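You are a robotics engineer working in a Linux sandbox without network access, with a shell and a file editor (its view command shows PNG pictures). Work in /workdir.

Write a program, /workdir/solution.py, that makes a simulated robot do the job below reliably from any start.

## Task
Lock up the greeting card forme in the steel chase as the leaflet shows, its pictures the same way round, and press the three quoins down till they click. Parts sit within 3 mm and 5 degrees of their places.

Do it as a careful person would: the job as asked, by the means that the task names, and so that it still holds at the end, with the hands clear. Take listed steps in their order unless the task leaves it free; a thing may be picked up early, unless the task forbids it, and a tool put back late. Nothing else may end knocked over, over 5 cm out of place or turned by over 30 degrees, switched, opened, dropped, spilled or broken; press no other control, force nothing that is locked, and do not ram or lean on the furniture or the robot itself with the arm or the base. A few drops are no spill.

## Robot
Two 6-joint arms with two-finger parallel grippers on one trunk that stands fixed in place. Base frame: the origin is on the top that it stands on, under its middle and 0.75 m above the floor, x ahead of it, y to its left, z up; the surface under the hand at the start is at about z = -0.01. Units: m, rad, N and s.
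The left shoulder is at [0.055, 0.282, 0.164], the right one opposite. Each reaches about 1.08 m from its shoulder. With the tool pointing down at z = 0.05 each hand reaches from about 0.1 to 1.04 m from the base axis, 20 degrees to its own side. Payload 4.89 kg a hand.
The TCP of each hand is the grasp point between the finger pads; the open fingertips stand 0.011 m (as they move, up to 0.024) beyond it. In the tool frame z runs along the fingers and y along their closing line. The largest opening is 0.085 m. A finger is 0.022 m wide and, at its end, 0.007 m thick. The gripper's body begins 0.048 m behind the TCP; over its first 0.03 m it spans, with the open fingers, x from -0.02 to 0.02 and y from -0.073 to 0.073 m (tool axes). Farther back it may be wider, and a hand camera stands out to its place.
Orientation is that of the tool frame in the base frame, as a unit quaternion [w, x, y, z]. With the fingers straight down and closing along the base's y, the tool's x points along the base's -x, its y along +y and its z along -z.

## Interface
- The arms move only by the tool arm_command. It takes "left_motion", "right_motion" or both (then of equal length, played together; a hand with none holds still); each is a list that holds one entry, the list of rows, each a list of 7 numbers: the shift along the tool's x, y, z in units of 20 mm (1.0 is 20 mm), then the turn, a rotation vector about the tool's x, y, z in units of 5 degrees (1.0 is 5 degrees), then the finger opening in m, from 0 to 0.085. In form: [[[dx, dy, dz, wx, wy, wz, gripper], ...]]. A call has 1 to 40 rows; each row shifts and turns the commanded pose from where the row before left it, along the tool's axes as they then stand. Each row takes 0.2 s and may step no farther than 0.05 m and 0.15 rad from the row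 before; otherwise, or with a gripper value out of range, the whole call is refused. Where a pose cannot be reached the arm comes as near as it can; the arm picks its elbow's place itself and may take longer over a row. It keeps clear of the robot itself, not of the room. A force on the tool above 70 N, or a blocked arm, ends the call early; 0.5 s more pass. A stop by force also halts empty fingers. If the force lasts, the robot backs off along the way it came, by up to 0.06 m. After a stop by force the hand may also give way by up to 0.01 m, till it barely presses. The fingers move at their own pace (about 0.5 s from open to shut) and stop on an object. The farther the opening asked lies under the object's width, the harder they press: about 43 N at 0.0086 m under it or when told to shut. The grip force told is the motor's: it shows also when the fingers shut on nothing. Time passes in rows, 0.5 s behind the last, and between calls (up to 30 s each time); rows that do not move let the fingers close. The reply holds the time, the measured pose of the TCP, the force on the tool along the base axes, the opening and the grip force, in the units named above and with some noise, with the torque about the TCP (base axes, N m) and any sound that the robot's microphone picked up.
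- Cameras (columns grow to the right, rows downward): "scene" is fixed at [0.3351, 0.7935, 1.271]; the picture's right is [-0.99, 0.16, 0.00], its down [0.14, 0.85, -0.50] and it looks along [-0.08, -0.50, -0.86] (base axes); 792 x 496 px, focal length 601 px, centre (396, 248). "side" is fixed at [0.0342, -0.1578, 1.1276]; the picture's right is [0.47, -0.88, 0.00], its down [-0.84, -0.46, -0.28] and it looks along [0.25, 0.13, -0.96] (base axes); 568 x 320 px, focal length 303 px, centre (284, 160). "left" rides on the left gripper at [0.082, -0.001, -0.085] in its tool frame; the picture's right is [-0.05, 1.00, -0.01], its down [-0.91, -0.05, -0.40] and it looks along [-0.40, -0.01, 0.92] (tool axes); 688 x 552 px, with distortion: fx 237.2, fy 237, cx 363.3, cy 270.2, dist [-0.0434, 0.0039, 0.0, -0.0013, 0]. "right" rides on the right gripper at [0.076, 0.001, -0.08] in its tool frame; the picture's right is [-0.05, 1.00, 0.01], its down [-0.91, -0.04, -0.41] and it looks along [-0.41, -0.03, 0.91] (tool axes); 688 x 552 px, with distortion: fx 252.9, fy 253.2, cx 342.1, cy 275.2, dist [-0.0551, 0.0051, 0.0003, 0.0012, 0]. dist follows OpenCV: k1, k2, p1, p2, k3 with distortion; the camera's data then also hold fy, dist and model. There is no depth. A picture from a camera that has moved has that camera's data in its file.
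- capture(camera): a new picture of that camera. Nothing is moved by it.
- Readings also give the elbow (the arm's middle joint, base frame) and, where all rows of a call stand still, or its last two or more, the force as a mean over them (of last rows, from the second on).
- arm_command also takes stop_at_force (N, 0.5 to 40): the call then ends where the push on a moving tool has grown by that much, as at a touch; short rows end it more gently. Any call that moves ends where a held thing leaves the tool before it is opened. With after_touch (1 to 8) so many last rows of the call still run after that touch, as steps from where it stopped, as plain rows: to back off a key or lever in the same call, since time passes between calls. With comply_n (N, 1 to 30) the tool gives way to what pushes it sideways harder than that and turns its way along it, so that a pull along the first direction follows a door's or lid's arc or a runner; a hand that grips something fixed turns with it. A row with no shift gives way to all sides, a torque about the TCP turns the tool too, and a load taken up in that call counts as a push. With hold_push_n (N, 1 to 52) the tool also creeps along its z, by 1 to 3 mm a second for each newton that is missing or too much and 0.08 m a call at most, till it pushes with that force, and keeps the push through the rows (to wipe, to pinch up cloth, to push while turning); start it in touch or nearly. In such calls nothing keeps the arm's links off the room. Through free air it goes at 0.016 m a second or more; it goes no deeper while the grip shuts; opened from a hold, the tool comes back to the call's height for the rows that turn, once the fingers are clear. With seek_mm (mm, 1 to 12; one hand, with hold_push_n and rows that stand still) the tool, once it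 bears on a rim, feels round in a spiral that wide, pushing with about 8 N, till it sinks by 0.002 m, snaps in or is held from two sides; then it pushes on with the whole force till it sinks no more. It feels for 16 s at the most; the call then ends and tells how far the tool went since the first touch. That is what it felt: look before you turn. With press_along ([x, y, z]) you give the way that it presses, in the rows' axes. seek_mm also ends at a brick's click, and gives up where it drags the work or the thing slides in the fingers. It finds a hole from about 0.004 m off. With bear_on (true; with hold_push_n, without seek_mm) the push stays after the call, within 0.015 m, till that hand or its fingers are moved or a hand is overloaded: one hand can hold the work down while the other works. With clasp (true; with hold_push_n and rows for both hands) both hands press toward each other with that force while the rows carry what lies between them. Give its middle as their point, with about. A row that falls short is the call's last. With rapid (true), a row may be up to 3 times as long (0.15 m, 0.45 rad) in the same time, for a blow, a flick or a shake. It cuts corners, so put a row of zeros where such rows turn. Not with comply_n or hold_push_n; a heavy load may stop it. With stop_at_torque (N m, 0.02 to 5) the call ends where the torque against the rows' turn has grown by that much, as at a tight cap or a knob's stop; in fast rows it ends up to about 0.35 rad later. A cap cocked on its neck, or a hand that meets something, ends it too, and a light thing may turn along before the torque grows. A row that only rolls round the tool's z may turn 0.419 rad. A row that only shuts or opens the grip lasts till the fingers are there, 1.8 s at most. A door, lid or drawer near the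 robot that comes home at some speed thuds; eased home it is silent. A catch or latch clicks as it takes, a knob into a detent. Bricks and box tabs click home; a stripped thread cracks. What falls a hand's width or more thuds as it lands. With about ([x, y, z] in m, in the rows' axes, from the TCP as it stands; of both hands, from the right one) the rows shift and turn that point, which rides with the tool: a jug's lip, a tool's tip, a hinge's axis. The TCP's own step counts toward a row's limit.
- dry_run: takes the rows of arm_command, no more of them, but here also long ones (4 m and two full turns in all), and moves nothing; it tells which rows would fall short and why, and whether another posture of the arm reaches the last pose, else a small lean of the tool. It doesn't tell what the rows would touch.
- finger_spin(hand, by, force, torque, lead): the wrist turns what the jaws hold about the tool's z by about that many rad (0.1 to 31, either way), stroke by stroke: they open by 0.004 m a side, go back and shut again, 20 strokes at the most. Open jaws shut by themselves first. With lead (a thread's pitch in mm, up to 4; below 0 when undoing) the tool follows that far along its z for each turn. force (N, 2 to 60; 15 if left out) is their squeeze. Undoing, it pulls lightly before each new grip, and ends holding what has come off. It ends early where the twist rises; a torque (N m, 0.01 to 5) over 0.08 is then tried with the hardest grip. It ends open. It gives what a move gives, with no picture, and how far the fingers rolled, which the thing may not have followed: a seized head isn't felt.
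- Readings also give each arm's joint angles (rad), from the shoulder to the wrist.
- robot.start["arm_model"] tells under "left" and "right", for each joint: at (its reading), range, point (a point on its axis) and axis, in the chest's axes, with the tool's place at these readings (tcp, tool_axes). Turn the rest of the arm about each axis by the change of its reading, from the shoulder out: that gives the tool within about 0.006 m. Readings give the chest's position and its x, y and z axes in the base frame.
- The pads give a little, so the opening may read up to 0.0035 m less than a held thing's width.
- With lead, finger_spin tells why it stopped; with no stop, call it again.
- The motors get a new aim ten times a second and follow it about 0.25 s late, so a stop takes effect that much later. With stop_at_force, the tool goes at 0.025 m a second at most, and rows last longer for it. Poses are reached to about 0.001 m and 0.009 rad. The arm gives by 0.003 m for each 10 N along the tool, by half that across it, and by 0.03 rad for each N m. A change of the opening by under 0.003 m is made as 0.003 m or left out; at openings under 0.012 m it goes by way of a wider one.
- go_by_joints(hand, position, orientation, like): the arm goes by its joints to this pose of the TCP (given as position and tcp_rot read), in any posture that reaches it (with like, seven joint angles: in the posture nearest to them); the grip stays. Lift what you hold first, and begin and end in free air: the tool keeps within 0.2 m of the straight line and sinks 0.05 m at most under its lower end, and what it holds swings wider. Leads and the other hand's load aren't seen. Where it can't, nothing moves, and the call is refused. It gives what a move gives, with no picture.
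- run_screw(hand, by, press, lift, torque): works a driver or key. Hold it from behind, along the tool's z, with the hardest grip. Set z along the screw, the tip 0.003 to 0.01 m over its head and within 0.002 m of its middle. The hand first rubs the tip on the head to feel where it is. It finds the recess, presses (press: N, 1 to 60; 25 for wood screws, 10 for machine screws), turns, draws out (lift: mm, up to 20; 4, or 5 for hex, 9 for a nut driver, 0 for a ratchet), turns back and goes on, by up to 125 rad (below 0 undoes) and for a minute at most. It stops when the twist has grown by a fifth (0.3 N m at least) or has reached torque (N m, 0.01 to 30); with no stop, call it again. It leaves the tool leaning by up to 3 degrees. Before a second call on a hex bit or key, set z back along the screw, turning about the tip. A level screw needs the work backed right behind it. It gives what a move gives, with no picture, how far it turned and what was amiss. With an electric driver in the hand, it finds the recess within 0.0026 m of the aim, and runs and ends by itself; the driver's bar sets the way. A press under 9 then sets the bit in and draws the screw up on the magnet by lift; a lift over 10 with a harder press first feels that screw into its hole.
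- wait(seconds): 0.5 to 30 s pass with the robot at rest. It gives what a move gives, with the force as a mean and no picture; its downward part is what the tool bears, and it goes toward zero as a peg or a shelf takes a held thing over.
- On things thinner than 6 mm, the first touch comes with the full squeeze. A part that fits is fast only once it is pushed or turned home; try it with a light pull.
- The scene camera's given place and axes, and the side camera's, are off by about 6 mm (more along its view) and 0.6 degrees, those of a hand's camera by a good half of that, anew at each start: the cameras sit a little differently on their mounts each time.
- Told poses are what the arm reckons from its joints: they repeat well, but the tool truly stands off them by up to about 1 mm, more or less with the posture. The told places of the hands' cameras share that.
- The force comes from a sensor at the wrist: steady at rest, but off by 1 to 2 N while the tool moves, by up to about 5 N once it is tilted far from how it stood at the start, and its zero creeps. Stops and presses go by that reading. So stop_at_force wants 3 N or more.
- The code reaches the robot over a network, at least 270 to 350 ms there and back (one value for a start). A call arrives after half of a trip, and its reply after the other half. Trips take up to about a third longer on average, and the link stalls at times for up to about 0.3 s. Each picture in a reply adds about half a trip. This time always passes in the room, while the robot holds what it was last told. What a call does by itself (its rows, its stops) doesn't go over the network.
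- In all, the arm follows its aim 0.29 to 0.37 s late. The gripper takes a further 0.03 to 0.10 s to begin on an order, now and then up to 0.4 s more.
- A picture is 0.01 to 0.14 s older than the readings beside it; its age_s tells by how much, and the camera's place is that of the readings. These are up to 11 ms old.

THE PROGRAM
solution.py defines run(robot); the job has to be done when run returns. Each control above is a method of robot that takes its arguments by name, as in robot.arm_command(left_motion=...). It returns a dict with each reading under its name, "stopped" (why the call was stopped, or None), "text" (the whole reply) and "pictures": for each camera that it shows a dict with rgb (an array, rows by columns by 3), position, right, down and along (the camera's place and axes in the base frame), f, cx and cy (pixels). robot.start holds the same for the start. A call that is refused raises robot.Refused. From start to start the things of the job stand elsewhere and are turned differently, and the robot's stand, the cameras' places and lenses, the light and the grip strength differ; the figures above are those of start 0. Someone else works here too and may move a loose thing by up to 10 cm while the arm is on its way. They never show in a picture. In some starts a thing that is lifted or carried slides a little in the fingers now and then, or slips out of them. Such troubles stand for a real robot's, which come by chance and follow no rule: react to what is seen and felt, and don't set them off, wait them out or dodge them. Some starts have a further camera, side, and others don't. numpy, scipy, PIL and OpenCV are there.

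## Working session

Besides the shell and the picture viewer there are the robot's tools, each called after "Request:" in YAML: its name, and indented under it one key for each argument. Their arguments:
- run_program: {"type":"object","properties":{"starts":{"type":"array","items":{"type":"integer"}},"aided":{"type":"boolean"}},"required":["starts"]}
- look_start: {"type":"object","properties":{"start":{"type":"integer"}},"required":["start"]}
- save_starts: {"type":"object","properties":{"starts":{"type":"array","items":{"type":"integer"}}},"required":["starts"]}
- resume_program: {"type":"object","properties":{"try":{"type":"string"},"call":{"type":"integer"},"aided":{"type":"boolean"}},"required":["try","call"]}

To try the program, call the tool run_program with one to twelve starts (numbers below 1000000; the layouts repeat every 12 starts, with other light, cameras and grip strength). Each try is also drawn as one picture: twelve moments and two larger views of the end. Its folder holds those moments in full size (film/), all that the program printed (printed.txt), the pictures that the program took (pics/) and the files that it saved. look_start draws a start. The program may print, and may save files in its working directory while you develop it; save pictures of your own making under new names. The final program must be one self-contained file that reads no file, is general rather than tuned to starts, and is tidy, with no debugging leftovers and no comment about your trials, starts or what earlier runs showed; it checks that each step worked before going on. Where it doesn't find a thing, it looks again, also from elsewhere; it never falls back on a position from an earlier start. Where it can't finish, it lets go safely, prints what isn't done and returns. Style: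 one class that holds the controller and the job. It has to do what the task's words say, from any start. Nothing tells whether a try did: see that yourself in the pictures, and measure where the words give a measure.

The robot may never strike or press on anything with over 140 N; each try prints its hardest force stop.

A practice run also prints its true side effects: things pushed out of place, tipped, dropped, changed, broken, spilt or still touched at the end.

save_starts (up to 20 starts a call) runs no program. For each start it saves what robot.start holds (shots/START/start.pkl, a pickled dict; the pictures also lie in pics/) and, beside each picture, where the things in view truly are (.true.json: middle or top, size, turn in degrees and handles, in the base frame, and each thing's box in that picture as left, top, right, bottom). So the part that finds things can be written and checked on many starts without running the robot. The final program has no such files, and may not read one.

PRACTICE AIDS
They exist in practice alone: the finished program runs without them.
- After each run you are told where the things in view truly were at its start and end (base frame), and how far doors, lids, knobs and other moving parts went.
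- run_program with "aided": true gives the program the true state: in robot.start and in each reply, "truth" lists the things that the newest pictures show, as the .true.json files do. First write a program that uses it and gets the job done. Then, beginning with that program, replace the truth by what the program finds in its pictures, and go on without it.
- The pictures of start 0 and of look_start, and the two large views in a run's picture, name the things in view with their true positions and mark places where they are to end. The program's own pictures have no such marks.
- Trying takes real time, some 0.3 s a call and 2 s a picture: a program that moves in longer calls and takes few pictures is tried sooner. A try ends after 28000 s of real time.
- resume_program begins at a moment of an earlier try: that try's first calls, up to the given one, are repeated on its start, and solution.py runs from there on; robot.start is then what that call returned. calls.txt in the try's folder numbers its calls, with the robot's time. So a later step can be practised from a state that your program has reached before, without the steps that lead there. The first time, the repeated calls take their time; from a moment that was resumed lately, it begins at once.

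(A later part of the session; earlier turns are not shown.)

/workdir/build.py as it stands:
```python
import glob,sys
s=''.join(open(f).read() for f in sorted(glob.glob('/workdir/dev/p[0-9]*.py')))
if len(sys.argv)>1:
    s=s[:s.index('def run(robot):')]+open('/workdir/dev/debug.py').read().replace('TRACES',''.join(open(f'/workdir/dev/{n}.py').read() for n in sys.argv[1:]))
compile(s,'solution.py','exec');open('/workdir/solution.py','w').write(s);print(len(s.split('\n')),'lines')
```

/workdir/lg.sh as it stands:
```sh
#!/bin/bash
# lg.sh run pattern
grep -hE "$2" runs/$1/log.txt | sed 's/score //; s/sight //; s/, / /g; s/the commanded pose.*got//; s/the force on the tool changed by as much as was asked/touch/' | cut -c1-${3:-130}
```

Request:
resume_program:
  try: "026_start201"
  call: 115

```text
start 201: the program ran to its end; ended at 1030 s after 260 calls; force stops 0; side effects: the hand isn't clear of fo stick2; picture: runs/030_start201/film.png
truly, at the start (base frame, m): long wooden stick middle [0.479, 0.3, 0.0], turned -4.0 degrees; copper lantern die middle [0.183, -0.356, 0.003], turned -121.0 degrees; green spacer middle [0.53, -0.253, 0.001], turned -173.0 degrees; big brass die middle [0.151, -0.223, 0.003], turned -91.0 degrees; green spacer middle [0.325, 0.154, 0.001], turned -123.0 degrees; copper lantern die middle [0.307, -0.221, 0.003], turned -109.0 degrees; long wooden stick middle [0.337, 0.458, 0.0], turned 142.0 degrees; black quad middle [0.325, 0.244, 0.001], turned -167.0 degrees; long brass die middle [0.354, -0.3, 0.003], turned 177.0 degrees; small coin die middle [0.12, 0.043, 0.003], turned 28.0 degrees; black quad middle [0.235, 0.101, 0.001], turned 124.0 degrees; long wooden stick middle [0.446, 0.169, 0.0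], turned -68.0 degrees; dark side stick middle [0.196, 0.297, 0.0], turned 155.0 degrees; red spring quoin middle [0.376, -0.418, 0.001], turned 132.0 degrees; red spring quoin middle [0.478, -0.185, 0.001], turned 94.0 degrees; blue spring quoin middle [0.201, -0.432, 0.001], turned -161.0 degrees
truly, at the end (base frame, m): long wooden stick middle [0.359, -0.02, 0.005], turned -91.0 degrees; copper lantern die middle [0.327, -0.084, 0.008], turned -91.0 degrees; green spacer middle [0.328, -0.058, 0.006], turned 89.0 degrees; big brass die middle [0.328, -0.019, 0.008], turned -91.0 degrees; green spacer middle [0.328, 0.02, 0.006], turned 89.0 degrees; copper lantern die middle [0.329, 0.046, 0.008], turned -91.0 degrees; long wooden stick middle [0.337, 0.458, 0.0], turned 142.0 degrees; black quad middle [0.325, 0.244, 0.001], turned -167.0 degrees; long brass die middle [0.354, -0.3, 0.003], turned 177.0 degrees; small coin die middle [0.12, 0.043, 0.003], turned 28.0 degrees; black quad middle [0.235, 0.101, 0.001], turned 124.0 degrees; long wooden stick middle [0.446, 0.169, 0.0], turned -68.0 degrees; dark side stick middle [0.196, 0.297, 0.0], turned 155.0 degrees; red spring quoin middle [0.376, -0.418, 0.001], turned 132.0 degrees; red spring quoin middle [0.478, -0.185, 0.001], turned 94.0 degrees; blue spring quoin middle [0.201, -0.432, 0.001], turned -161.0 degrees
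rs(plan.grip.width - 0.009)
    ~~~~~~~~~~~~~~~~^^^^^^^^^^^^^^^^^^^^^^^^^
  File "solution.py", line 1367, in set_fingers
    self.follow([], rest=2)
    ~~~~~~~~~~~^^^^^^^^^^^^
  File "solution.py", line 1303, in follow
    reply = self.robot.arm_command(**{self.hand + "_motion": [rows[first:first + 40]]}, **options)
  File "solution.py", line 2048, in call
    assert s.n < LIMIT and time.process_time() < 1200, 'limit'
           ^^^^^^^^^^^^^^^^^^^^^^^^^^^^^^^^^^^^^^^^^^
AssertionError: limit

calls 260 pictures 60 cpu 105 clock 1029.4
```

```bash
cd /workdir && head -50 runs/030_start201/log.txt | cut -c1-150
```

```text
  20 l calibrate [293.4, -40.7, -4.2] yaw -0.44 scale 0.9883 score 0.82 n 7 (6s)
  45 r calibrate [293.5, -41.2, -4.1] yaw -0.67 scale 0.9887 score 0.84 n 7 (6s)
  51 r survey [('coin die', [119.2, 42.8], 0.42)] n=15 fixtures 3 (61s)
  57 r locate WIDE long stick at [359.0, -20.0, 4.9] up [0. 0. 1.] e0.48 c0.63 f0.50 n3 (3s)
  67 r locate exam long stick at [359.5, -19.8, 4.9] up [0. 0. 1.] e0.44 c0.63 f0.50 n5 (4s)
  67 r look_round ROUND [300.0, 0.0] long stick 3/3 (15s)
  67 r choose STRAY long stick True of 1 (15s)
  67 r plan_move REST long stick turns 0 swing 0.0 to [444.5, -33.0, -0.6] (3s)
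  67 r look_closely long stick True [359.5, -19.8, 4.9] score 1.01 cost 4.1 
  67 r plan_move REST long stick turns 0 swing 0.0 to [268.1, 305.8, -0.6] (3s)
  72 r pick True open-width 0.5 rolled False 
  75 r lower short 1.7 
  79 r look_closely long stick True [268.0, 306.0, -0.6] score 0.96 cost 1.5 
  83 r pick True open-width 0.2 rolled False 
  85 r lower short 0.1 
  89 r measure True score 0.67 sight 0.71 at [46.3, 18.3] yaw -0.0 
  94 r push 0 True [1.6, -3.5] 
  98 r push 1 True [1.6, 1.2] 
 100 r measure True score 0.67 sight 0.60 at [65.5, 22.2] yaw 0.0 
 100 r seat 0 True [0.3, 0.5] 
 102 r look_closely lantern die True [308.0, -221.0, 2.4] score 0.97 cost 1.5 
 108 r pick True open-width -0.1 rolled False 
 109 REPLY stopped in row 6 (right hand): the held thing left the tool; the commanded pose is now the measured one [] []
 109 r travel FAILED [-0.78  0.5   0.31  0.   -0.    0.79] got [-0.49  0.39  0.31  0.   -0.    0.66] 
 109 r lower LOST 
 126 r locate exam lantern die at [334.1, -192.7, 3.0] up [-0.  0.  1.] e0.44 c0.88 f0.96 n5 
 126 r look_round ROUND [338.6, -118.2] lantern die 2/2 (8s)
 126 r look_closely lantern die True [334.1, -192.7, 3.0] score 1.37 cost 2.0 
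 131 r pick True open-width 0.3 rolled False 
 135 r lower short -0.0 
 139 r measure True score 0.96 sight 1.00 at [14.3, 82.4] yaw 0.2 
 143 r push 0 True [1.6, -4.6] 
 147 r push 1 True [1.6, 1.5] 
 149 r measure True score 0.57 sight 1.00 at [34.1, 87.7] yaw 0.4 
 149 r seat 1 True [0.5, 0.6] 
 151 r look_closely green spacer True [324.5, 153.6, 0.2] score 0.96 cost 1.5 
 155 r pick True open-width 0.2 rolled False 
 157 r lower short 2.8 
 161 r measure True score 0.96 sight 1.00 at [28.2, 38.4] yaw 0.4 
 167 r push 1 True [-5.4, 1.8] 
 171 r push 0 True [1.6, 1.8] 
 173 r measure True score 0.96 sight 1.00 at [33.8, 61.6] yaw -0.0 
 173 r seat 2 True [0.2, 0.3] 
 187 l locate exam big die at [149.9, -222.8, 1.9] up [-0.  0.  1.] e0.32 c0.91 f0.92 n5 
 187 l look_closely big die True [149.9, -222.8, 1.9] score 1.24 cost 2.0 (4s)
 191 l pick True open-width 0.4 rolled False 
 194 l lower short 0.1 
 198 l measure True score 0.91 sight 1.00 at [12.8, 14.5] yaw 0.3 
 203 l push 0 True [1.6, -7.2] 
 207 l push 1 True [1.6, 1.7] 
```

```bash
cd /workdir && rm -rf old/dev_ctx6a && cp -r dev old/dev_ctx6a && python build.py traces
```

```text
2092 lines
```

Request:
run_program:
  starts: [300,301,302,303,304,305,306,307,308,309,310,311]

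```text
start 300: the program ran to its end; ended at 1382 s after 497 calls; force stops 0; side effects: none; picture: runs/031_start300/film.png
truly, at the start (base frame, m): long wooden stick middle [0.185, 0.17, -0.001], turned 83.0 degrees; copper lantern die middle [0.237, -0.478, 0.002], turned -96.0 degrees; green spacer middle [0.459, -0.072, 0.0], turned 102.0 degrees; big brass die middle [0.296, -0.325, 0.002], turned -115.0 degrees; green spacer middle [0.229, 0.246, 0.0], turned 175.0 degrees; copper lantern die middle [0.375, -0.179, 0.002], turned -116.0 degrees; long wooden stick middle [0.444, 0.071, -0.001], turned -60.0 degrees; black quad middle [0.339, -0.368, 0.0], turned 80.0 degrees; long brass die middle [0.296, -0.216, 0.002], turned 149.0 degrees; small coin die middle [0.101, -0.001, 0.002], turned -111.0 degrees; black quad middle [0.195, -0.329, 0.0], turned -17.0 degrees; long wooden stick middle [0.226, 0.461, -0.001], turned -82.0 degrees; dark side stick middle [0.5, 0.323, -0.001], turned -74.0 degrees; red spring quoin middle [0.462, -0.325, 0.0], turned -135.0 degrees; red spring quoin middle [0.186, 0.298, 0.0], turned 2.0 degrees; blue spring quoin middle [0.488, -0.26, 0.0], turned 118.0 degrees
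truly, at the end (base frame, m): long wooden stick middle [0.369, 0.016, 0.004], turned -82.0 degrees; copper lantern die middle [0.347, -0.055, 0.007], turned -82.0 degrees; green spacer middle [0.331, 0.053, 0.005], turned 98.0 degrees; big brass die middle [0.337, 0.012, 0.007], turned -82.0 degrees; green spacer middle [0.343, -0.028, 0.005], turned 98.0 degrees; copper lantern die middle [0.328, 0.079, 0.007], turned -82.0 degrees; long wooden stick middle [0.265, 0.001, 0.004], turned -82.0 degrees; black quad middle [0.295, -0.068, 0.005], turned 8.0 degrees; long brass die middle [0.283, 0.017, 0.007], turned -82.0 degrees; small coin die middle [0.292, -0.044, 0.007], turned 98.0 degrees; black quad middle [0.274, 0.077, 0.005], turned -82.0 degrees; long wooden stick middle [0.305, 0.007, 0.004], turned 98.0 degrees; dark side stick middle [0.33, -0.085, 0.004], turned -82.0 degrees; red spring quoin middle [0.235, 0.04, 0.005], turned 99.0 degrees; red spring quoin middle [0.248, -0.049, 0.005], turned -82.0 degrees; blue spring quoin middle [0.333, -0.107, 0.005], turned 98.0 degrees
The forme is locked up and all three quoins have clicked.
calls 497 pictures 100 cpu 154 clock 1381.8

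start 301: the program ran to its end; ended at 1358 s after 494 calls; force stops 0; side effects: none; picture: runs/031_start301/film.png
truly, at the start (base frame, m): long wooden stick middle [0.242, -0.389, -0.001], turned 91.0 degrees; copper lantern die middle [0.402, -0.236, 0.002], turned 64.0 degrees; green spacer middle [0.133, -0.31, 0.0], turned 150.0 degrees; big brass die middle [0.004, -0.192, 0.002], turned 82.0 degrees; green spacer middle [-0.073, -0.347, 0.0], turned 118.0 degrees; copper lantern die middle [0.165, -0.361, 0.002], turned -126.0 degrees; long wooden stick middle [0.125, 0.011, -0.001], turned 64.0 degrees; black quad middle [0.349, 0.091, 0.0], turned 62.0 degrees; long brass die middle [0.511, 0.254, 0.002], turned 3.0 degrees; small coin die middle [0.15, 0.141, 0.002], turned 78.0 degrees; black quad middle [0.076, -0.107, 0.0], turned 119.0 degrees; long wooden stick middle [0.545, 0.128, -0.001], turned -168.0 degrees; dark side stick middle [0.261, 0.126, -0.001], turned 151.0 degrees; red spring quoin middle [0.249, 0.289, 0.0], turned 76.0 degrees; red spring quoin middle [0.362, -0.293, 0.0], turned 18.0 degrees; blue spring quoin middle [0.084, -0.193, 0.0], turned -13.0 degrees
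truly, at the end (base frame, m): long wooden stick middle [0.238, -0.111, 0.004], turned -105.0 degrees; copper lantern die middle [0.283, -0.058, 0.007], turned -105.0 degrees; green spacer middle [0.277, -0.082, 0.005], turned 75.0 degrees; big brass die middle [0.267, -0.119, 0.007], turned -105.0 degrees; green spacer middle [0.258, -0.156, 0.005], turned 75.0 degrees; long wooden stick middle [0.297, -0.127, 0.004], turned -105.0 degrees; black quad middle [0.237, -0.04, 0.005], turned -15.0 degrees; long brass die middle [0.222, -0.095, 0.007], turned -105.0 degrees; small coin die middle [0.208, -0.151, 0.007], turned 75.0 degrees; black quad middle [0.202, -0.173, 0.005], turned 75.0 degrees; long wooden stick middle [0.201, -0.102, 0.004], turned 75.0 degrees; dark side stick middle [0.226, -0.2, 0.004], turned 76.0 degrees; red spring quoin middle [0.168, -0.139, 0.005], turned -105.0 degrees; red spring quoin middle [0.189, -0.057, 0.005], turned -105.0 degrees; blue spring quoin middle [0.221, -0.22, 0.005], turned -105.0 degrees
The forme is locked up and all three quoins have clicked.
calls 494 pictures 96 cpu 163 clock 1357.6

start 302: the program ran to its end; ended at 1251 s after 480 calls; force stops 0; side effects: none; picture: runs/031_start302/film.png
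truly, at the start (base frame, m): long wooden stick middle [0.203, 0.23, 0.002], turned -68.0 degrees; copper lantern die middle [0.226, 0.4, 0.005], turned 102.0 degrees; green spacer middle [0.313, -0.276, 0.003], turned 49.0 degrees; big brass die middle [0.108, -0.298, 0.005], turned -53.0 degrees; green spacer middle [0.362, -0.217, 0.003], turned 68.0 degrees; copper lantern die middle [0.256, -0.203, 0.005], turned -119.0 degrees; long wooden stick middle [0.389, 0.181, 0.002], turned 166.0 degrees; black quad middle [0.15, 0.371, 0.003], turned 103.0 degrees; long brass die middle [0.075, -0.176, 0.005], turned 144.0 degrees; small coin die middle [0.333, -0.456, 0.005], turned 157.0 degrees; black quad middle [0.387, -0.153, 0.003], turned 144.0 degrees; long wooden stick middle [0.346, 0.403, 0.002], turned 41.0 degrees; dark side stick middle [0.254, 0.263, 0.002], turned -1.0 degrees; red spring quoin middle [0.065, 0.276, 0.003], turned 50.0 degrees; red spring quoin middle [0.382, 0.106, 0.003], turned -93.0 degrees; blue spring quoin middle [0.418, -0.022, 0.003], turned 84.0 degrees
truly, at the end (base frame, m): long wooden stick middle [0.338, 0.015, 0.007], turned -84.0 degrees; copper lantern die middle [0.315, -0.05, 0.01], turned -84.0 degrees; green spacer middle [0.304, 0.051, 0.008], turned -84.0 degrees; big brass die middle [0.308, 0.012, 0.01], turned -84.0 degrees; green spacer middle [0.312, -0.026, 0.008], turned -84.0 degrees; copper lantern die middle [0.301, 0.075, 0.01], turned -84.0 degrees; long wooden stick middle [0.277, 0.009, 0.007], turned 96.0 degrees; black quad middle [0.266, -0.062, 0.008], turned 96.0 degrees; long brass die middle [0.257, 0.018, 0.01], turned -84.0 degrees; small coin die middle [0.263, -0.039, 0.01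], turned 96.0 degrees; black quad middle [0.251, 0.076, 0.008], turned 96.0 degrees; long wooden stick middle [0.239, 0.005, 0.007], turned -84.0 degrees; dark side stick middle [0.298, -0.079, 0.007], turned -84.0 degrees; red spring quoin middle [0.213, 0.042, 0.008], turned 96.0 degrees; red spring quoin middle [0.222, -0.042, 0.008], turned 96.0 degrees; blue spring quoin middle [0.3, -0.1, 0.008], turned -84.0 degrees
The forme is locked up and all three quoins have clicked.
calls 480 pictures 85 cpu 114 clock 1251.2

start 303: the program ran to its end; ended at 1497 s after 547 calls; force stops 0; side effects: none; picture: runs/031_start303/film.png
truly, at the start (base frame, m): long wooden stick middle [0.406, 0.143, 0.002], turned -111.0 degrees; green spacer middle [0.45, 0.046, 0.003], turned 22.0 degrees; big brass die middle [-0.001, -0.229, 0.005], turned 74.0 degrees; green spacer middle [0.328, 0.026, 0.003], turned -61.0 degrees; copper lantern die middle [0.363, -0.292, 0.005], turned 130.0 degrees; long wooden stick middle [0.172, 0.288, 0.002], turned -158.0 degrees; black quad middle [0.329, -0.402, 0.003], turned 130.0 degrees; long brass die middle [0.263, -0.489, 0.005], turned 103.0 degrees; small coin die middle [0.448, -0.508, 0.005], turned -50.0 degrees; black quad middle [0.312, 0.36, 0.003], turned -145.0 degrees; long wooden stick middle [0.432, 0.321, 0.002], turned 111.0 degrees; dark side stick middle [0.154, -0.017, 0.002], turned -44.0 degrees; red spring quoin middle [0.154, -0.494, 0.003], turned -158.0 degrees; red spring quoin middle [0.2, 0.178, 0.003], turned 87.0 degrees; blue spring quoin middle [0.139, -0.168, 0.003], turned -27.0 degrees; leaflet middle [0.626, -0.09, 0.13], turned -85.0 degrees
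truly, at the end (base frame, m): long wooden stick middle [0.347, -0.113, 0.007], turned 89.0 degrees; copper lantern die middle [0.315, -0.175, 0.01], turned -91.0 degrees; green spacer middle [0.316, -0.15, 0.008], turned -91.0 degrees; big brass die middle [0.316, -0.112, 0.01], turned -91.0 degrees; green spacer middle [0.317, -0.074, 0.008], turned -91.0 degrees; copper lantern die middle [0.318, -0.049, 0.01], turned -91.0 degrees; long wooden stick middle [0.248, -0.111, 0.007], turned 89.0 degrees; black quad middle [0.266, -0.18, 0.008], turned 89.0 degrees; long brass die middle [0.267, -0.1, 0.01], turned -91.0 degrees; small coin die middle [0.266, -0.157, 0.01], turned -91.0 degrees; black quad middle [0.269, -0.042, 0.008], turned -91.0 degrees; long wooden stick middle [0.286, -0.112, 0.007], turned 89.0 degrees; dark side stick middle [0.295, -0.2, 0.007], turned 89.0 degrees; red spring quoin middle [0.225, -0.155, 0.008], turned 89.0 degrees; red spring quoin middle [0.227, -0.07, 0.008], turned -91.0 degrees; blue spring quoin middle [0.294, -0.221, 0.008], turned -91.0 degrees
The forme is locked up and all three quoins have clicked.
calls 547 pictures 101 cpu 122 clock 1497.2

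start 304: the program ran to its end; ended at 1284 s after 505 calls; force stops 0; side effects: none; picture: runs/031_start304/film.png
truly, at the start (base frame, m): long wooden stick middle [0.307, 0.357, 0.007], turned 108.0 degrees; copper lantern die middle [0.334, -0.328, 0.01], turned -111.0 degrees; green spacer middle [0.473, 0.12, 0.008], turned -55.0 degrees; big brass die middle [0.371, -0.086, 0.01], turned 42.0 degrees; green spacer middle [0.397, 0.258, 0.008], turned -23.0 degrees; copper lantern die middle [0.267, -0.203, 0.01], turned 74.0 degrees; long wooden stick middle [0.407, 0.568, 0.007], turned -15.0 degrees; black quad middle [0.491, 0.416, 0.008], turned -36.0 degrees; long brass die middle [0.467, 0.066, 0.01], turned -168.0 degrees; small coin die middle [0.037, -0.112, 0.01], turned -129.0 degrees; black quad middle [0.305, -0.068, 0.008], turned 87.0 degrees; long wooden stick middle [0.093, 0.239, 0.007], turned 77.0 degrees; dark side stick middle [0.251, -0.116, 0.007], turned 80.0 degrees; red spring quoin middle [0.552, 0.199, 0.008], turned 86.0 degrees; red spring quoin middle [0.376, -0.198, 0.008], turned 170.0 degrees; blue spring quoin middle [0.187, 0.189, 0.008], turned 7.0 degrees
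truly, at the end (base frame, m): long wooden stick middle [0.369, 0.097, 0.011], turned 78.0 degrees; copper lantern die middle [0.325, 0.04, 0.015], turned -102.0 degrees; green spacer middle [0.346, 0.142, 0.012], turned -102.0 degrees; big brass die middle [0.338, 0.104, 0.015], turned -102.0 degrees; green spacer middle [0.33, 0.065, 0.012], turned -102.0 degrees; copper lantern die middle [0.351, 0.167, 0.015], turned -102.0 degrees; long wooden stick middle [0.268, 0.118, 0.011], turned -102.0 degrees; black quad middle [0.273, 0.044, 0.012], turned 168.0 degrees; long brass die middle [0.29, 0.126, 0.015], turned -102.0 degrees; small coin die middle [0.278, 0.067, 0.015], turned -102.0 degrees; black quad middle [0.303, 0.184, 0.012], turned 78.0 degrees; long wooden stick middle [0.307, 0.11, 0.011], turned -102.0 degrees; dark side stick middle [0.299, 0.018, 0.011], turned -102.0 degrees; red spring quoin middle [0.254, 0.163, 0.013], turned 78.0 degrees; red spring quoin middle [0.236, 0.077, 0.013], turned 78.0 degrees; blue spring quoin middle [0.295, -0.004, 0.013], turned -102.0 degrees
The forme is locked up and all three quoins have clicked.
calls 505 pictures 90 cpu 115 clock 1283.9

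start 305: the program ran to its end; ended at 1460 s after 568 calls; force stops 0; side effects: none; picture: runs/031_start305/film.png
truly, at the start (base frame, m): long wooden stick middle [0.261, 0.172, 0.004], turned -95.0 degrees; copper lantern die middle [0.373, -0.293, 0.007], turned 100.0 degrees; green spacer middle [0.221, -0.296, 0.005], turned -11.0 degrees; big brass die middle [0.279, -0.242, 0.007], turned -5.0 degrees; green spacer middle [0.125, 0.18, 0.005], turned 116.0 degrees; copper lantern die middle [0.331, 0.305, 0.007], turned -180.0 degrees; long wooden stick middle [0.181, 0.305, 0.004], turned 98.0 degrees; black quad middle [0.204, -0.422, 0.005], turned 139.0 degrees; long brass die middle [0.02, -0.214, 0.007], turned -8.0 degrees; small coin die middle [0.516, -0.025, 0.007], turned -36.0 degrees; black quad middle [0.394, -0.104, 0.005], turned 160.0 degrees; long wooden stick middle [0.408, 0.128, 0.004], turned -32.0 degrees; dark side stick middle [0.186, -0.021, 0.004], turned -166.0 degrees; red spring quoin middle [0.4, -0.483, 0.005], turned -148.0 degrees; red spring quoin middle [0.132, -0.13, 0.005], turned 77.0 degrees; blue spring quoin middle [0.479, -0.055, 0.005], turned -124.0 degrees
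truly, at the end (base frame, m): long wooden stick middle [0.361, -0.053, 0.008], turned 83.0 degrees; copper lantern die middle [0.34, 0.012, 0.011], turned -97.0 degrees; green spacer middle [0.337, -0.012, 0.009], turned -97.0 degrees; big brass die middle [0.332, -0.049, 0.011], turned -97.0 degrees; green spacer middle [0.327, -0.086, 0.009], turned 83.0 degrees; copper lantern die middle [0.324, -0.11, 0.011], turned -97.0 degrees; long wooden stick middle [0.266, -0.041, 0.008], turned 82.0 degrees; black quad middle [0.276, -0.109, 0.009], turned 83.0 degrees; long brass die middle [0.286, -0.032, 0.011], turned -97.0 degrees; small coin die middle [0.279, -0.087, 0.011], turned -7.0 degrees; black quad middle [0.293, 0.023, 0.009], turned -7.0 degrees; long wooden stick middle [0.303, -0.046, 0.008], turned -97.0 degrees; dark side stick middle [0.302, -0.132, 0.008], turned -97.0 degrees; red spring quoin middle [0.239, -0.081, 0.01], turned -97.0 degrees; red spring quoin middle [0.25, 0.001, 0.01], turned -97.0 degrees; blue spring quoin middle [0.299, -0.152, 0.01], turned 82.0 degrees
The forme is locked up and all three quoins have clicked.
calls 568 pictures 121 cpu 145 clock 1460.3

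start 306: the program ran to its end; ended at 1439 s after 557 calls; force stops 0; side effects: none; picture: runs/031_start306/film.png
truly, at the start (base frame, m): long wooden stick middle [0.15, -0.093, -0.001], turned -106.0 degrees; copper lantern die middle [0.134, 0.185, 0.002], turned 176.0 degrees; green spacer middle [0.278, -0.285, 0.0], turned 120.0 degrees; big brass die middle [0.35, -0.456, 0.002], turned -37.0 degrees; green spacer middle [0.204, -0.268, 0.0], turned 96.0 degrees; copper lantern die middle [0.319, 0.156, 0.002], turned 115.0 degrees; long wooden stick middle [0.415, 0.285, -0.001], turned -93.0 degrees; black quad middle [0.463, -0.097, 0.0], turned -116.0 degrees; long brass die middle [0.37, -0.227, 0.002], turned 68.0 degrees; small coin die middle [0.447, -0.347, 0.002], turned -107.0 degrees; black quad middle [0.465, -0.202, 0.0], turned 14.0 degrees; long wooden stick middle [0.332, 0.349, -0.001], turned -53.0 degrees; dark side stick middle [0.456, 0.071, -0.001], turned 163.0 degrees; red spring quoin middle [0.441, -0.022, 0.0], turned 174.0 degrees; red spring quoin middle [0.457, -0.405, 0.0], turned -67.0 degrees; blue spring quoin middle [0.41, 0.14, 0.0], turned -95.0 degrees
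truly, at the end (base frame, m): long wooden stick middle [0.367, -0.03, 0.003], turned 93.0 degrees; copper lantern die middle [0.341, -0.093, 0.006], turned -87.0 degrees; green spacer middle [0.335, 0.006, 0.004], turned 93.0 degrees; big brass die middle [0.337, -0.031, 0.006], turned -87.0 degrees; green spacer middle [0.339, -0.069, 0.004], turned 93.0 degrees; copper lantern die middle [0.334, 0.031, 0.006], turned -87.0 degrees; long wooden stick middle [0.307, -0.033, 0.003], turned 93.0 degrees; black quad middle [0.285, 0.034, 0.004], turned 3.0 degrees; long brass die middle [0.288, -0.023, 0.006], turned -87.0 degrees; small coin die middle [0.291, -0.079, 0.006], turned -87.0 degrees; black quad middle [0.292, -0.102, 0.004], turned -177.0 degrees; long wooden stick middle [0.27, -0.036, 0.003], turned -87.0 degrees; dark side stick middle [0.323, -0.12, 0.003], turned 93.0 degrees; red spring quoin middle [0.246, 0.003, 0.004], turned 94.0 degrees; red spring quoin middle [0.25, -0.08, 0.004], turned -87.0 degrees; blue spring quoin middle [0.324, -0.141, 0.004], turned 93.0 degrees
The forme is locked up and all three quoins have clicked.
calls 557 pictures 105 cpu 132 clock 1439.0

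start 307: the program ran to its end; ended at 1293 s after 495 calls; force stops 0; side effects: none; picture: runs/031_start307/film.png
truly, at the start (base frame, m): long wooden stick middle [0.342, 0.251, -0.001], turned 85.0 degrees; copper lantern die middle [0.117, 0.101, 0.002], turned 92.0 degrees; green spacer middle [0.138, -0.113, 0.0], turned 33.0 degrees; big brass die middle [0.092, 0.295, 0.002], turned -129.0 degrees; green spacer middle [0.03, 0.193, 0.0], turned 12.0 degrees; copper lantern die middle [0.241, -0.518, 0.002], turned -28.0 degrees; long wooden stick middle [0.185, 0.243, -0.001], turned -98.0 degrees; black quad middle [0.186, -0.328, 0.0], turned 144.0 degrees; long brass die middle [0.225, 0.154, 0.002], turned 88.0 degrees; small coin die middle [0.237, -0.399, 0.002], turned -149.0 degrees; black quad middle [0.392, 0.039, 0.0], turned 136.0 degrees; long wooden stick middle [0.448, 0.224, -0.001], turned 131.0 degrees; dark side stick middle [0.363, -0.207, -0.001], turned 121.0 degrees; red spring quoin middle [0.318, -0.307, 0.0], turned 113.0 degrees; red spring quoin middle [0.249, 0.282, 0.0], turned -61.0 degrees; blue spring quoin middle [0.182, -0.207, 0.0], turned -92.0 degrees
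truly, at the end (base frame, m): long wooden stick middle [0.327, -0.033, 0.004], turned -91.0 degrees; copper lantern die middle [0.296, 0.033, 0.007], turned -91.0 degrees; green spacer middle [0.296, 0.008, 0.005], turned -91.0 degrees; big brass die middle [0.295, -0.032, 0.007], turned -91.0 degrees; green spacer middle [0.295, -0.072, 0.005], turned -91.0 degrees; copper lantern die middle [0.295, -0.097, 0.007], turned -91.0 degrees; long wooden stick middle [0.264, -0.032, 0.004], turned 89.0 degrees; black quad middle [0.243, -0.103, 0.005], turned 89.0 degrees; long brass die middle [0.244, -0.02, 0.007], turned -91.0 degrees; small coin die middle [0.244, -0.079, 0.007], turned 179.0 degrees; black quad middle [0.245, 0.04, 0.005], turned 89.0 degrees; long wooden stick middle [0.224, -0.032, 0.004], turned -91.0 degrees; dark side stick middle [0.274, -0.124, 0.004], turned -91.0 degrees; red spring quoin middle [0.202, 0.01, 0.005], turned 89.0 degrees; red spring quoin middle [0.201, -0.078, 0.005], turned -90.0 degrees; blue spring quoin middle [0.274, -0.146, 0.005], turned 89.0 degrees
The forme is locked up and all three quoins have clicked.
calls 495 pictures 88 cpu 147 clock 1292.8

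start 308: the program ran to its end; ended at 1535 s after 556 calls; force stops 0; side effects: none; picture: runs/031_start308/film.png
truly, at the start (base frame, m): long wooden stick middle [0.045, -0.109, 0.0], turned -144.0 degrees; copper lantern die middle [0.411, -0.286, 0.004], turned 171.0 degrees; green spacer middle [0.322, -0.441, 0.001], turned -85.0 degrees; big brass die middle [0.374, -0.582, 0.004], turned 26.0 degrees; green spacer middle [0.407, -0.349, 0.001], turned -168.0 degrees; copper lantern die middle [0.392, -0.144, 0.004], turned 5.0 degrees; long wooden stick middle [0.164, 0.082, 0.0], turned -33.0 degrees; black quad middle [0.098, -0.306, 0.001], turned 165.0 degrees; long brass die middle [0.339, -0.351, 0.004], turned 142.0 degrees; small coin die middle [0.208, -0.364, 0.004], turned 123.0 degrees; black quad middle [0.229, -0.437, 0.001], turned -169.0 degrees; long wooden stick middle [0.271, 0.133, 0.0], turned 94.0 degrees; dark side stick middle [0.173, -0.199, 0.0], turned -173.0 degrees; red spring quoin middle [0.226, 0.344, 0.002], turned -108.0 degrees; red spring quoin middle [0.463, 0.045, 0.002], turned 59.0 degrees; blue spring quoin middle [0.346, 0.119, 0.002], turned -174.0 degrees
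truly, at the end (base frame, m): long wooden stick middle [0.246, -0.131, 0.005], turned -85.0 degrees; copper lantern die middle [0.321, -0.187, 0.008], turned -85.0 degrees; green spacer middle [0.311, -0.085, 0.006], turned -85.0 degrees; big brass die middle [0.315, -0.124, 0.008], turned -85.0 degrees; green spacer middle [0.318, -0.162, 0.006], turned 95.0 degrees; copper lantern die middle [0.309, -0.061, 0.008], turned -85.0 degrees; long wooden stick middle [0.284, -0.127, 0.005], turned -85.0 degrees; black quad middle [0.258, -0.06, 0.006], turned 95.0 degrees; long brass die middle [0.264, -0.117, 0.008], turned -85.0 degrees; small coin die middle [0.269, -0.175, 0.008], turned -175.0 degrees; black quad middle [0.272, -0.198, 0.006], turned -175.0 degrees; long wooden stick middle [0.345, -0.121, 0.005], turned -85.0 degrees; dark side stick middle [0.303, -0.215, 0.005], turned -84.0 degrees; red spring quoin middle [0.228, -0.177, 0.006], turned -85.0 degrees; red spring quoin middle [0.22, -0.093, 0.006], turned -85.0 degrees; blue spring quoin middle [0.305, -0.236, 0.006], turned 95.0 degrees
The forme is locked up and all three quoins have clicked.
calls 556 pictures 119 cpu 140 clock 1534.7

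start 309: the program ran to its end; ended at 1196 s after 475 calls; force stops 0; side effects: none; picture: runs/031_start309/film.png
truly, at the start (base frame, m): long wooden stick middle [0.479, 0.3, 0.0], turned -4.0 degrees; copper lantern die middle [0.183, -0.356, 0.003], turned -121.0 degrees; green spacer middle [0.53, -0.253, 0.001], turned -173.0 degrees; big brass die middle [0.151, -0.223, 0.003], turned -91.0 degrees; green spacer middle [0.325, 0.154, 0.001], turned -123.0 degrees; copper lantern die middle [0.307, -0.221, 0.003], turned -109.0 degrees; long wooden stick middle [0.337, 0.458, 0.0], turned 142.0 degrees; black quad middle [0.325, 0.244, 0.001], turned -167.0 degrees; long brass die middle [0.354, -0.3, 0.003], turned 177.0 degrees; small coin die middle [0.12, 0.043, 0.003], turned 28.0 degrees; black quad middle [0.235, 0.101, 0.001], turned 124.0 degrees; long wooden stick middle [0.446, 0.169, 0.0], turned -68.0 degrees; dark side stick middle [0.196, 0.297, 0.0], turned 155.0 degrees; red spring quoin middle [0.376, -0.418, 0.001], turned 132.0 degrees; red spring quoin middle [0.478, -0.185, 0.001], turned 94.0 degrees; blue spring quoin middle [0.201, -0.432, 0.001], turned -161.0 degrees
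truly, at the end (base frame, m): long wooden stick middle [0.258, -0.019, 0.005], turned 89.0 degrees; copper lantern die middle [0.327, -0.084, 0.008], turned -91.0 degrees; green spacer middle [0.328, -0.058, 0.006], turned 89.0 degrees; big brass die middle [0.328, -0.019, 0.008], turned -91.0 degrees; green spacer middle [0.329, 0.02, 0.006], turned 89.0 degrees; copper lantern die middle [0.329, 0.046, 0.008], turned -91.0 degrees; long wooden stick middle [0.297, -0.019, 0.005], turned 89.0 degrees; black quad middle [0.278, 0.052, 0.006], turned 179.0 degrees; long brass die middle [0.277, -0.007, 0.008], turned -91.0 degrees; small coin die middle [0.277, -0.066, 0.008], turned -1.0 degrees; black quad middle [0.277, -0.09, 0.006], turned -1.0 degrees; long wooden stick middle [0.36, -0.02, 0.005], turned -91.0 degrees; dark side stick middle [0.307, -0.11, 0.005], turned 89.0 degrees; red spring quoin middle [0.234, -0.064, 0.006], turned 89.0 degrees; red spring quoin middle [0.235, 0.023, 0.006], turned 90.0 degrees; blue spring quoin middle [0.307, -0.132, 0.006], turned 89.0 degrees
The forme is locked up and all three quoins have clicked.
calls 475 pictures 81 cpu 107 clock 1195.6

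start 310: the program ran to its end; ended at 1413 s after 527 calls; force stops 0; side effects: none; picture: runs/031_start310/film.png
truly, at the start (base frame, m): long wooden stick middle [0.185, 0.271, 0.006], turned -117.0 degrees; copper lantern die middle [0.401, -0.177, 0.009], turned -152.0 degrees; green spacer middle [0.235, 0.46, 0.007], turned 62.0 degrees; big brass die middle [0.392, 0.272, 0.009], turned 125.0 degrees; green spacer middle [0.394, 0.009, 0.007], turned 25.0 degrees; copper lantern die middle [0.252, -0.164, 0.009], turned 179.0 degrees; long wooden stick middle [0.485, 0.432, 0.006], turned 76.0 degrees; black quad middle [0.349, -0.141, 0.007], turned 57.0 degrees; long brass die middle [0.053, 0.28, 0.009], turned 95.0 degrees; small coin die middle [0.163, -0.143, 0.009], turned -166.0 degrees; black quad middle [0.309, -0.331, 0.007], turned 7.0 degrees; long wooden stick middle [0.435, 0.172, 0.006], turned 68.0 degrees; dark side stick middle [0.43, -0.071, 0.006], turned 107.0 degrees; red spring quoin middle [0.097, 0.079, 0.007], turned -82.0 degrees; red spring quoin middle [0.061, -0.164, 0.007], turned 8.0 degrees; blue spring quoin middle [0.296, 0.352, 0.007], turned 19.0 degrees
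truly, at the end (base frame, m): long wooden stick middle [0.279, 0.07, 0.011], turned 92.0 degrees; copper lantern die middle [0.314, 0.004, 0.014], turned -88.0 degrees; green spacer middle [0.311, 0.112, 0.012], turned -88.0 degrees; big brass die middle [0.312, 0.071, 0.014], turned -88.0 degrees; green spacer middle [0.313, 0.03, 0.012], turned -88.0 degrees; copper lantern die middle [0.31, 0.139, 0.014], turned -88.0 degrees; long wooden stick middle [0.239, 0.068, 0.011], turned 92.0 degrees; black quad middle [0.257, 0.143, 0.012], turned -88.0 degrees; long brass die middle [0.259, 0.082, 0.014], turned -88.0 degrees; small coin die middle [0.26, 0.02, 0.014], turned -178.0 degrees; black quad middle [0.261, -0.005, 0.012], turned -88.0 degrees; long wooden stick middle [0.345, 0.071, 0.011], turned -88.0 degrees; dark side stick middle [0.293, -0.025, 0.011], turned -88.0 degrees; red spring quoin middle [0.213, 0.111, 0.012], turned -88.0 degrees; red spring quoin middle [0.216, 0.02, 0.012], turned 92.0 degrees; blue spring quoin middle [0.294, -0.048, 0.012], turned -88.0 degrees
The forme is locked up and all three quoins have clicked.
calls 527 pictures 96 cpu 174 clock 1413.0

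start 311: the program ran to its end; ended at 1195 s after 443 calls; force stops 0; side effects: none; picture: runs/031_start311/film.png
truly, at the start (base frame, m): long wooden stick middle [0.352, 0.212, 0.003], turned -162.0 degrees; copper lantern die middle [0.146, 0.232, 0.006], turned 118.0 degrees; green spacer middle [0.108, -0.255, 0.004], turned 77.0 degrees; big brass die middle [0.442, -0.327, 0.006], turned -40.0 degrees; green spacer middle [0.197, -0.256, 0.004], turned -82.0 degrees; copper lantern die middle [0.301, -0.559, 0.006], turned -132.0 degrees; long wooden stick middle [0.343, 0.082, 0.003], turned -97.0 degrees; black quad middle [0.439, -0.103, 0.004], turned -119.0 degrees; long brass die middle [0.516, -0.276, 0.006], turned 72.0 degrees; small coin die middle [0.286, -0.274, 0.006], turned 179.0 degrees; black quad middle [0.344, -0.482, 0.004], turned -135.0 degrees; long wooden stick middle [0.165, 0.013, 0.003], turned 96.0 degrees; dark side stick middle [0.109, -0.11, 0.003], turned -17.0 degrees; red spring quoin middle [0.195, 0.144, 0.004], turned 48.0 degrees; red spring quoin middle [0.416, -0.206, 0.004], turned -107.0 degrees; blue spring quoin middle [0.434, 0.315, 0.004], turned 110.0 degrees
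truly, at the end (base frame, m): long wooden stick middle [0.259, -0.107, 0.007], turned 97.0 degrees; copper lantern die middle [0.32, -0.036, 0.01], turned -83.0 degrees; green spacer middle [0.332, -0.136, 0.008], turned -83.0 degrees; big brass die middle [0.327, -0.098, 0.01], turned -83.0 degrees; green spacer middle [0.323, -0.06, 0.008], turned -83.0 degrees; copper lantern die middle [0.334, -0.161, 0.01], turned -83.0 degrees; long wooden stick middle [0.357, -0.095, 0.007], turned 97.0 degrees; black quad middle [0.27, -0.036, 0.008], turned -173.0 degrees; long brass die middle [0.277, -0.093, 0.01], turned -83.0 degrees; small coin die middle [0.283, -0.15, 0.01], turned 97.0 degrees; black quad middle [0.286, -0.173, 0.008], turned -173.0 degrees; long wooden stick middle [0.297, -0.102, 0.007], turned 97.0 degrees; dark side stick middle [0.318, -0.188, 0.007], turned -83.0 degrees; red spring quoin middle [0.242, -0.153, 0.009], turned -83.0 degrees; red spring quoin middle [0.232, -0.069, 0.009], turned 97.0 degrees; blue spring quoin middle [0.32, -0.21, 0.009], turned 96.0 degrees
The forme is locked up and all three quoins have clicked.
calls 443 pictures 79 cpu 121 clock 1194.4
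```

View /workdir/runs/031_start301/film.png

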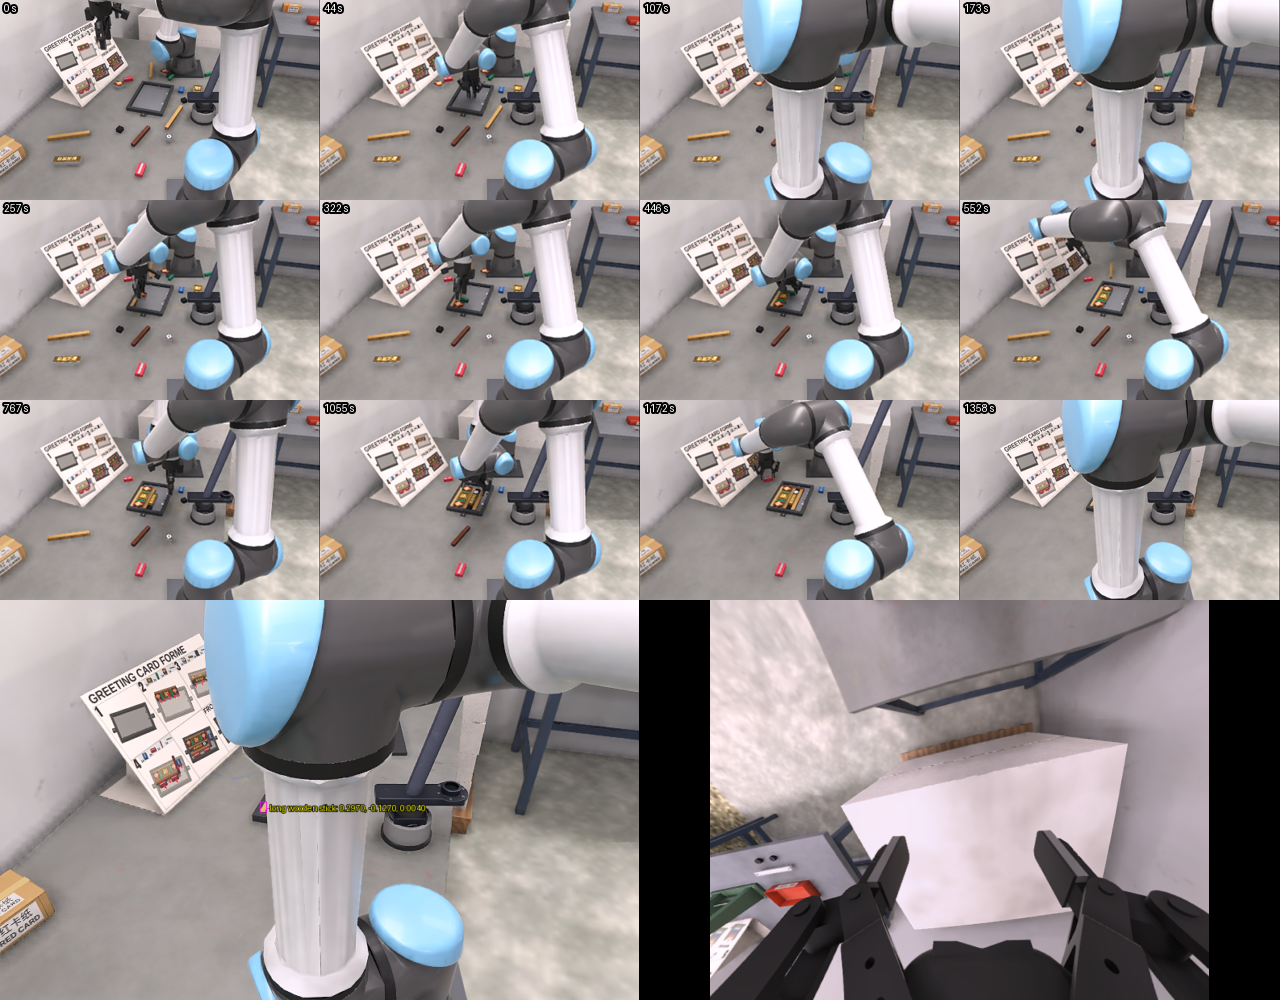

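```bash
cd /workdir && for s in 300 301 302 303 304 305 306 307 308 309 310 311; do echo "== $s"; ./lg.sh 031_start$s 'LOST|NONE|DRAG|REJECTED|STRAY|ROUND|SHIFTED \[[0-9]|seat [0-9]+ False|pick False|measure False|find_slot False|look_at FAILED|push . False' 110; done; grep -h "measure True" runs/031*/log.txt runs/026*/log.txt | awk '{print $6}' | sort -n | head -30 | tr '\n' ' '
```

```text
== 300
 240 r look_round ROUND [303.8 6.8] long stick 3/4 (9s)
== 301
 203 l pick False open-width -9.6 rolled False 
 220 l look_round ROUND [240.8 -351.8] long stick 3/3 (7s)
 363 l look_round ROUND [199.1 -101.1] long stick 3/4 (5s)
== 302
  80 r pick False open-width -9.4 rolled False 
  96 r look_round ROUND [256.6 -201.7] lantern die 2/2 (5s)
== 303
 408 r pick False open-width -9.3 rolled False 
 424 r look_round ROUND [176.4 -550.4] red quoin 2/2 (4s)
 445 r lower LOST 
 462 r look_round ROUND [335.1 -315.0] red quoin 2/2 (3s)
== 304
 177 r pick False open-width -9.1 rolled False 
 194 r look_round ROUND [335.0 -327.4] lantern die 2/2 (5s)
== 305
  82 r lower LOST 
  99 r look_round ROUND [369.8 -92.9] lantern die 2/2 (13s)
 122 r measure False 0.96 1.00 at [61.4 20.9] yaw 0.0 
 122 r shifted SHIFTED [0] 
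 128 r measure False 0.96 1.00 at [61.4 20.9] yaw 0.0 
 128 r seat 0 False [-0.2 0.3] 
 134 r look_round ROUND [338.7 12.1] lantern die 2/3 (10s)
 134 r choose STRAY long stick True of 1 
 312 r pick False open-width -9.3 rolled False 
 328 r look_round ROUND [397.7 -105.7] black quad 2/2 (4s)
 506 r lower LOST 
 523 r look_round ROUND [356.9 -201.2] red quoin 2/2 (3s)
== 306
 130 r pick False open-width 20.0 rolled False 
 238 r lower LOST 
 255 r look_round ROUND [337.4 -9.1] black quad 2/2 (5s)
 360 r pick False open-width -8.8 rolled False 
 376 r look_round ROUND [465.0 -201.9] black quad 2/2 (4s)
 460 r lower LOST 
 477 r look_round ROUND [273.8 5.3] red quoin 2/2 (5s)
 477 r choose STRAY red quoin True of 1 
== 307
 160 r look_round ROUND [294.9 -32.5] big die 1/2 (10s)
== 308
 314 r look_round ROUND [268.5 -175.4] coin die 1/2 (5s)
 330 r pick False open-width -8.9 rolled False 
 346 r look_round ROUND [217.0 -359.2] coin die 1/1 (4s)
== 309
 180 l pick False open-width 20.2 rolled False 
== 310
 269 r look_round ROUND [257.6 81.2] long die 1/2 (6s)
 276 r lower LOST 
 293 r look_round ROUND [185.2 120.5] long die 1/1 (7s)
 370 l pick False open-width -9.0 rolled False 
 386 l look_round ROUND [467.7 362.1] long stick 4/4 (7s)
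== 311
0.38 0.48 0.51 0.51 0.54 0.55 0.56 0.56 0.56 0.58 0.58 0.61 0.62 0.62 0.62 0.62 0.64 0.64 0.64 0.64 0.64 0.64 0.65 0.65 0.65 0.66 0.66 0.66 0.67 0.67 
```

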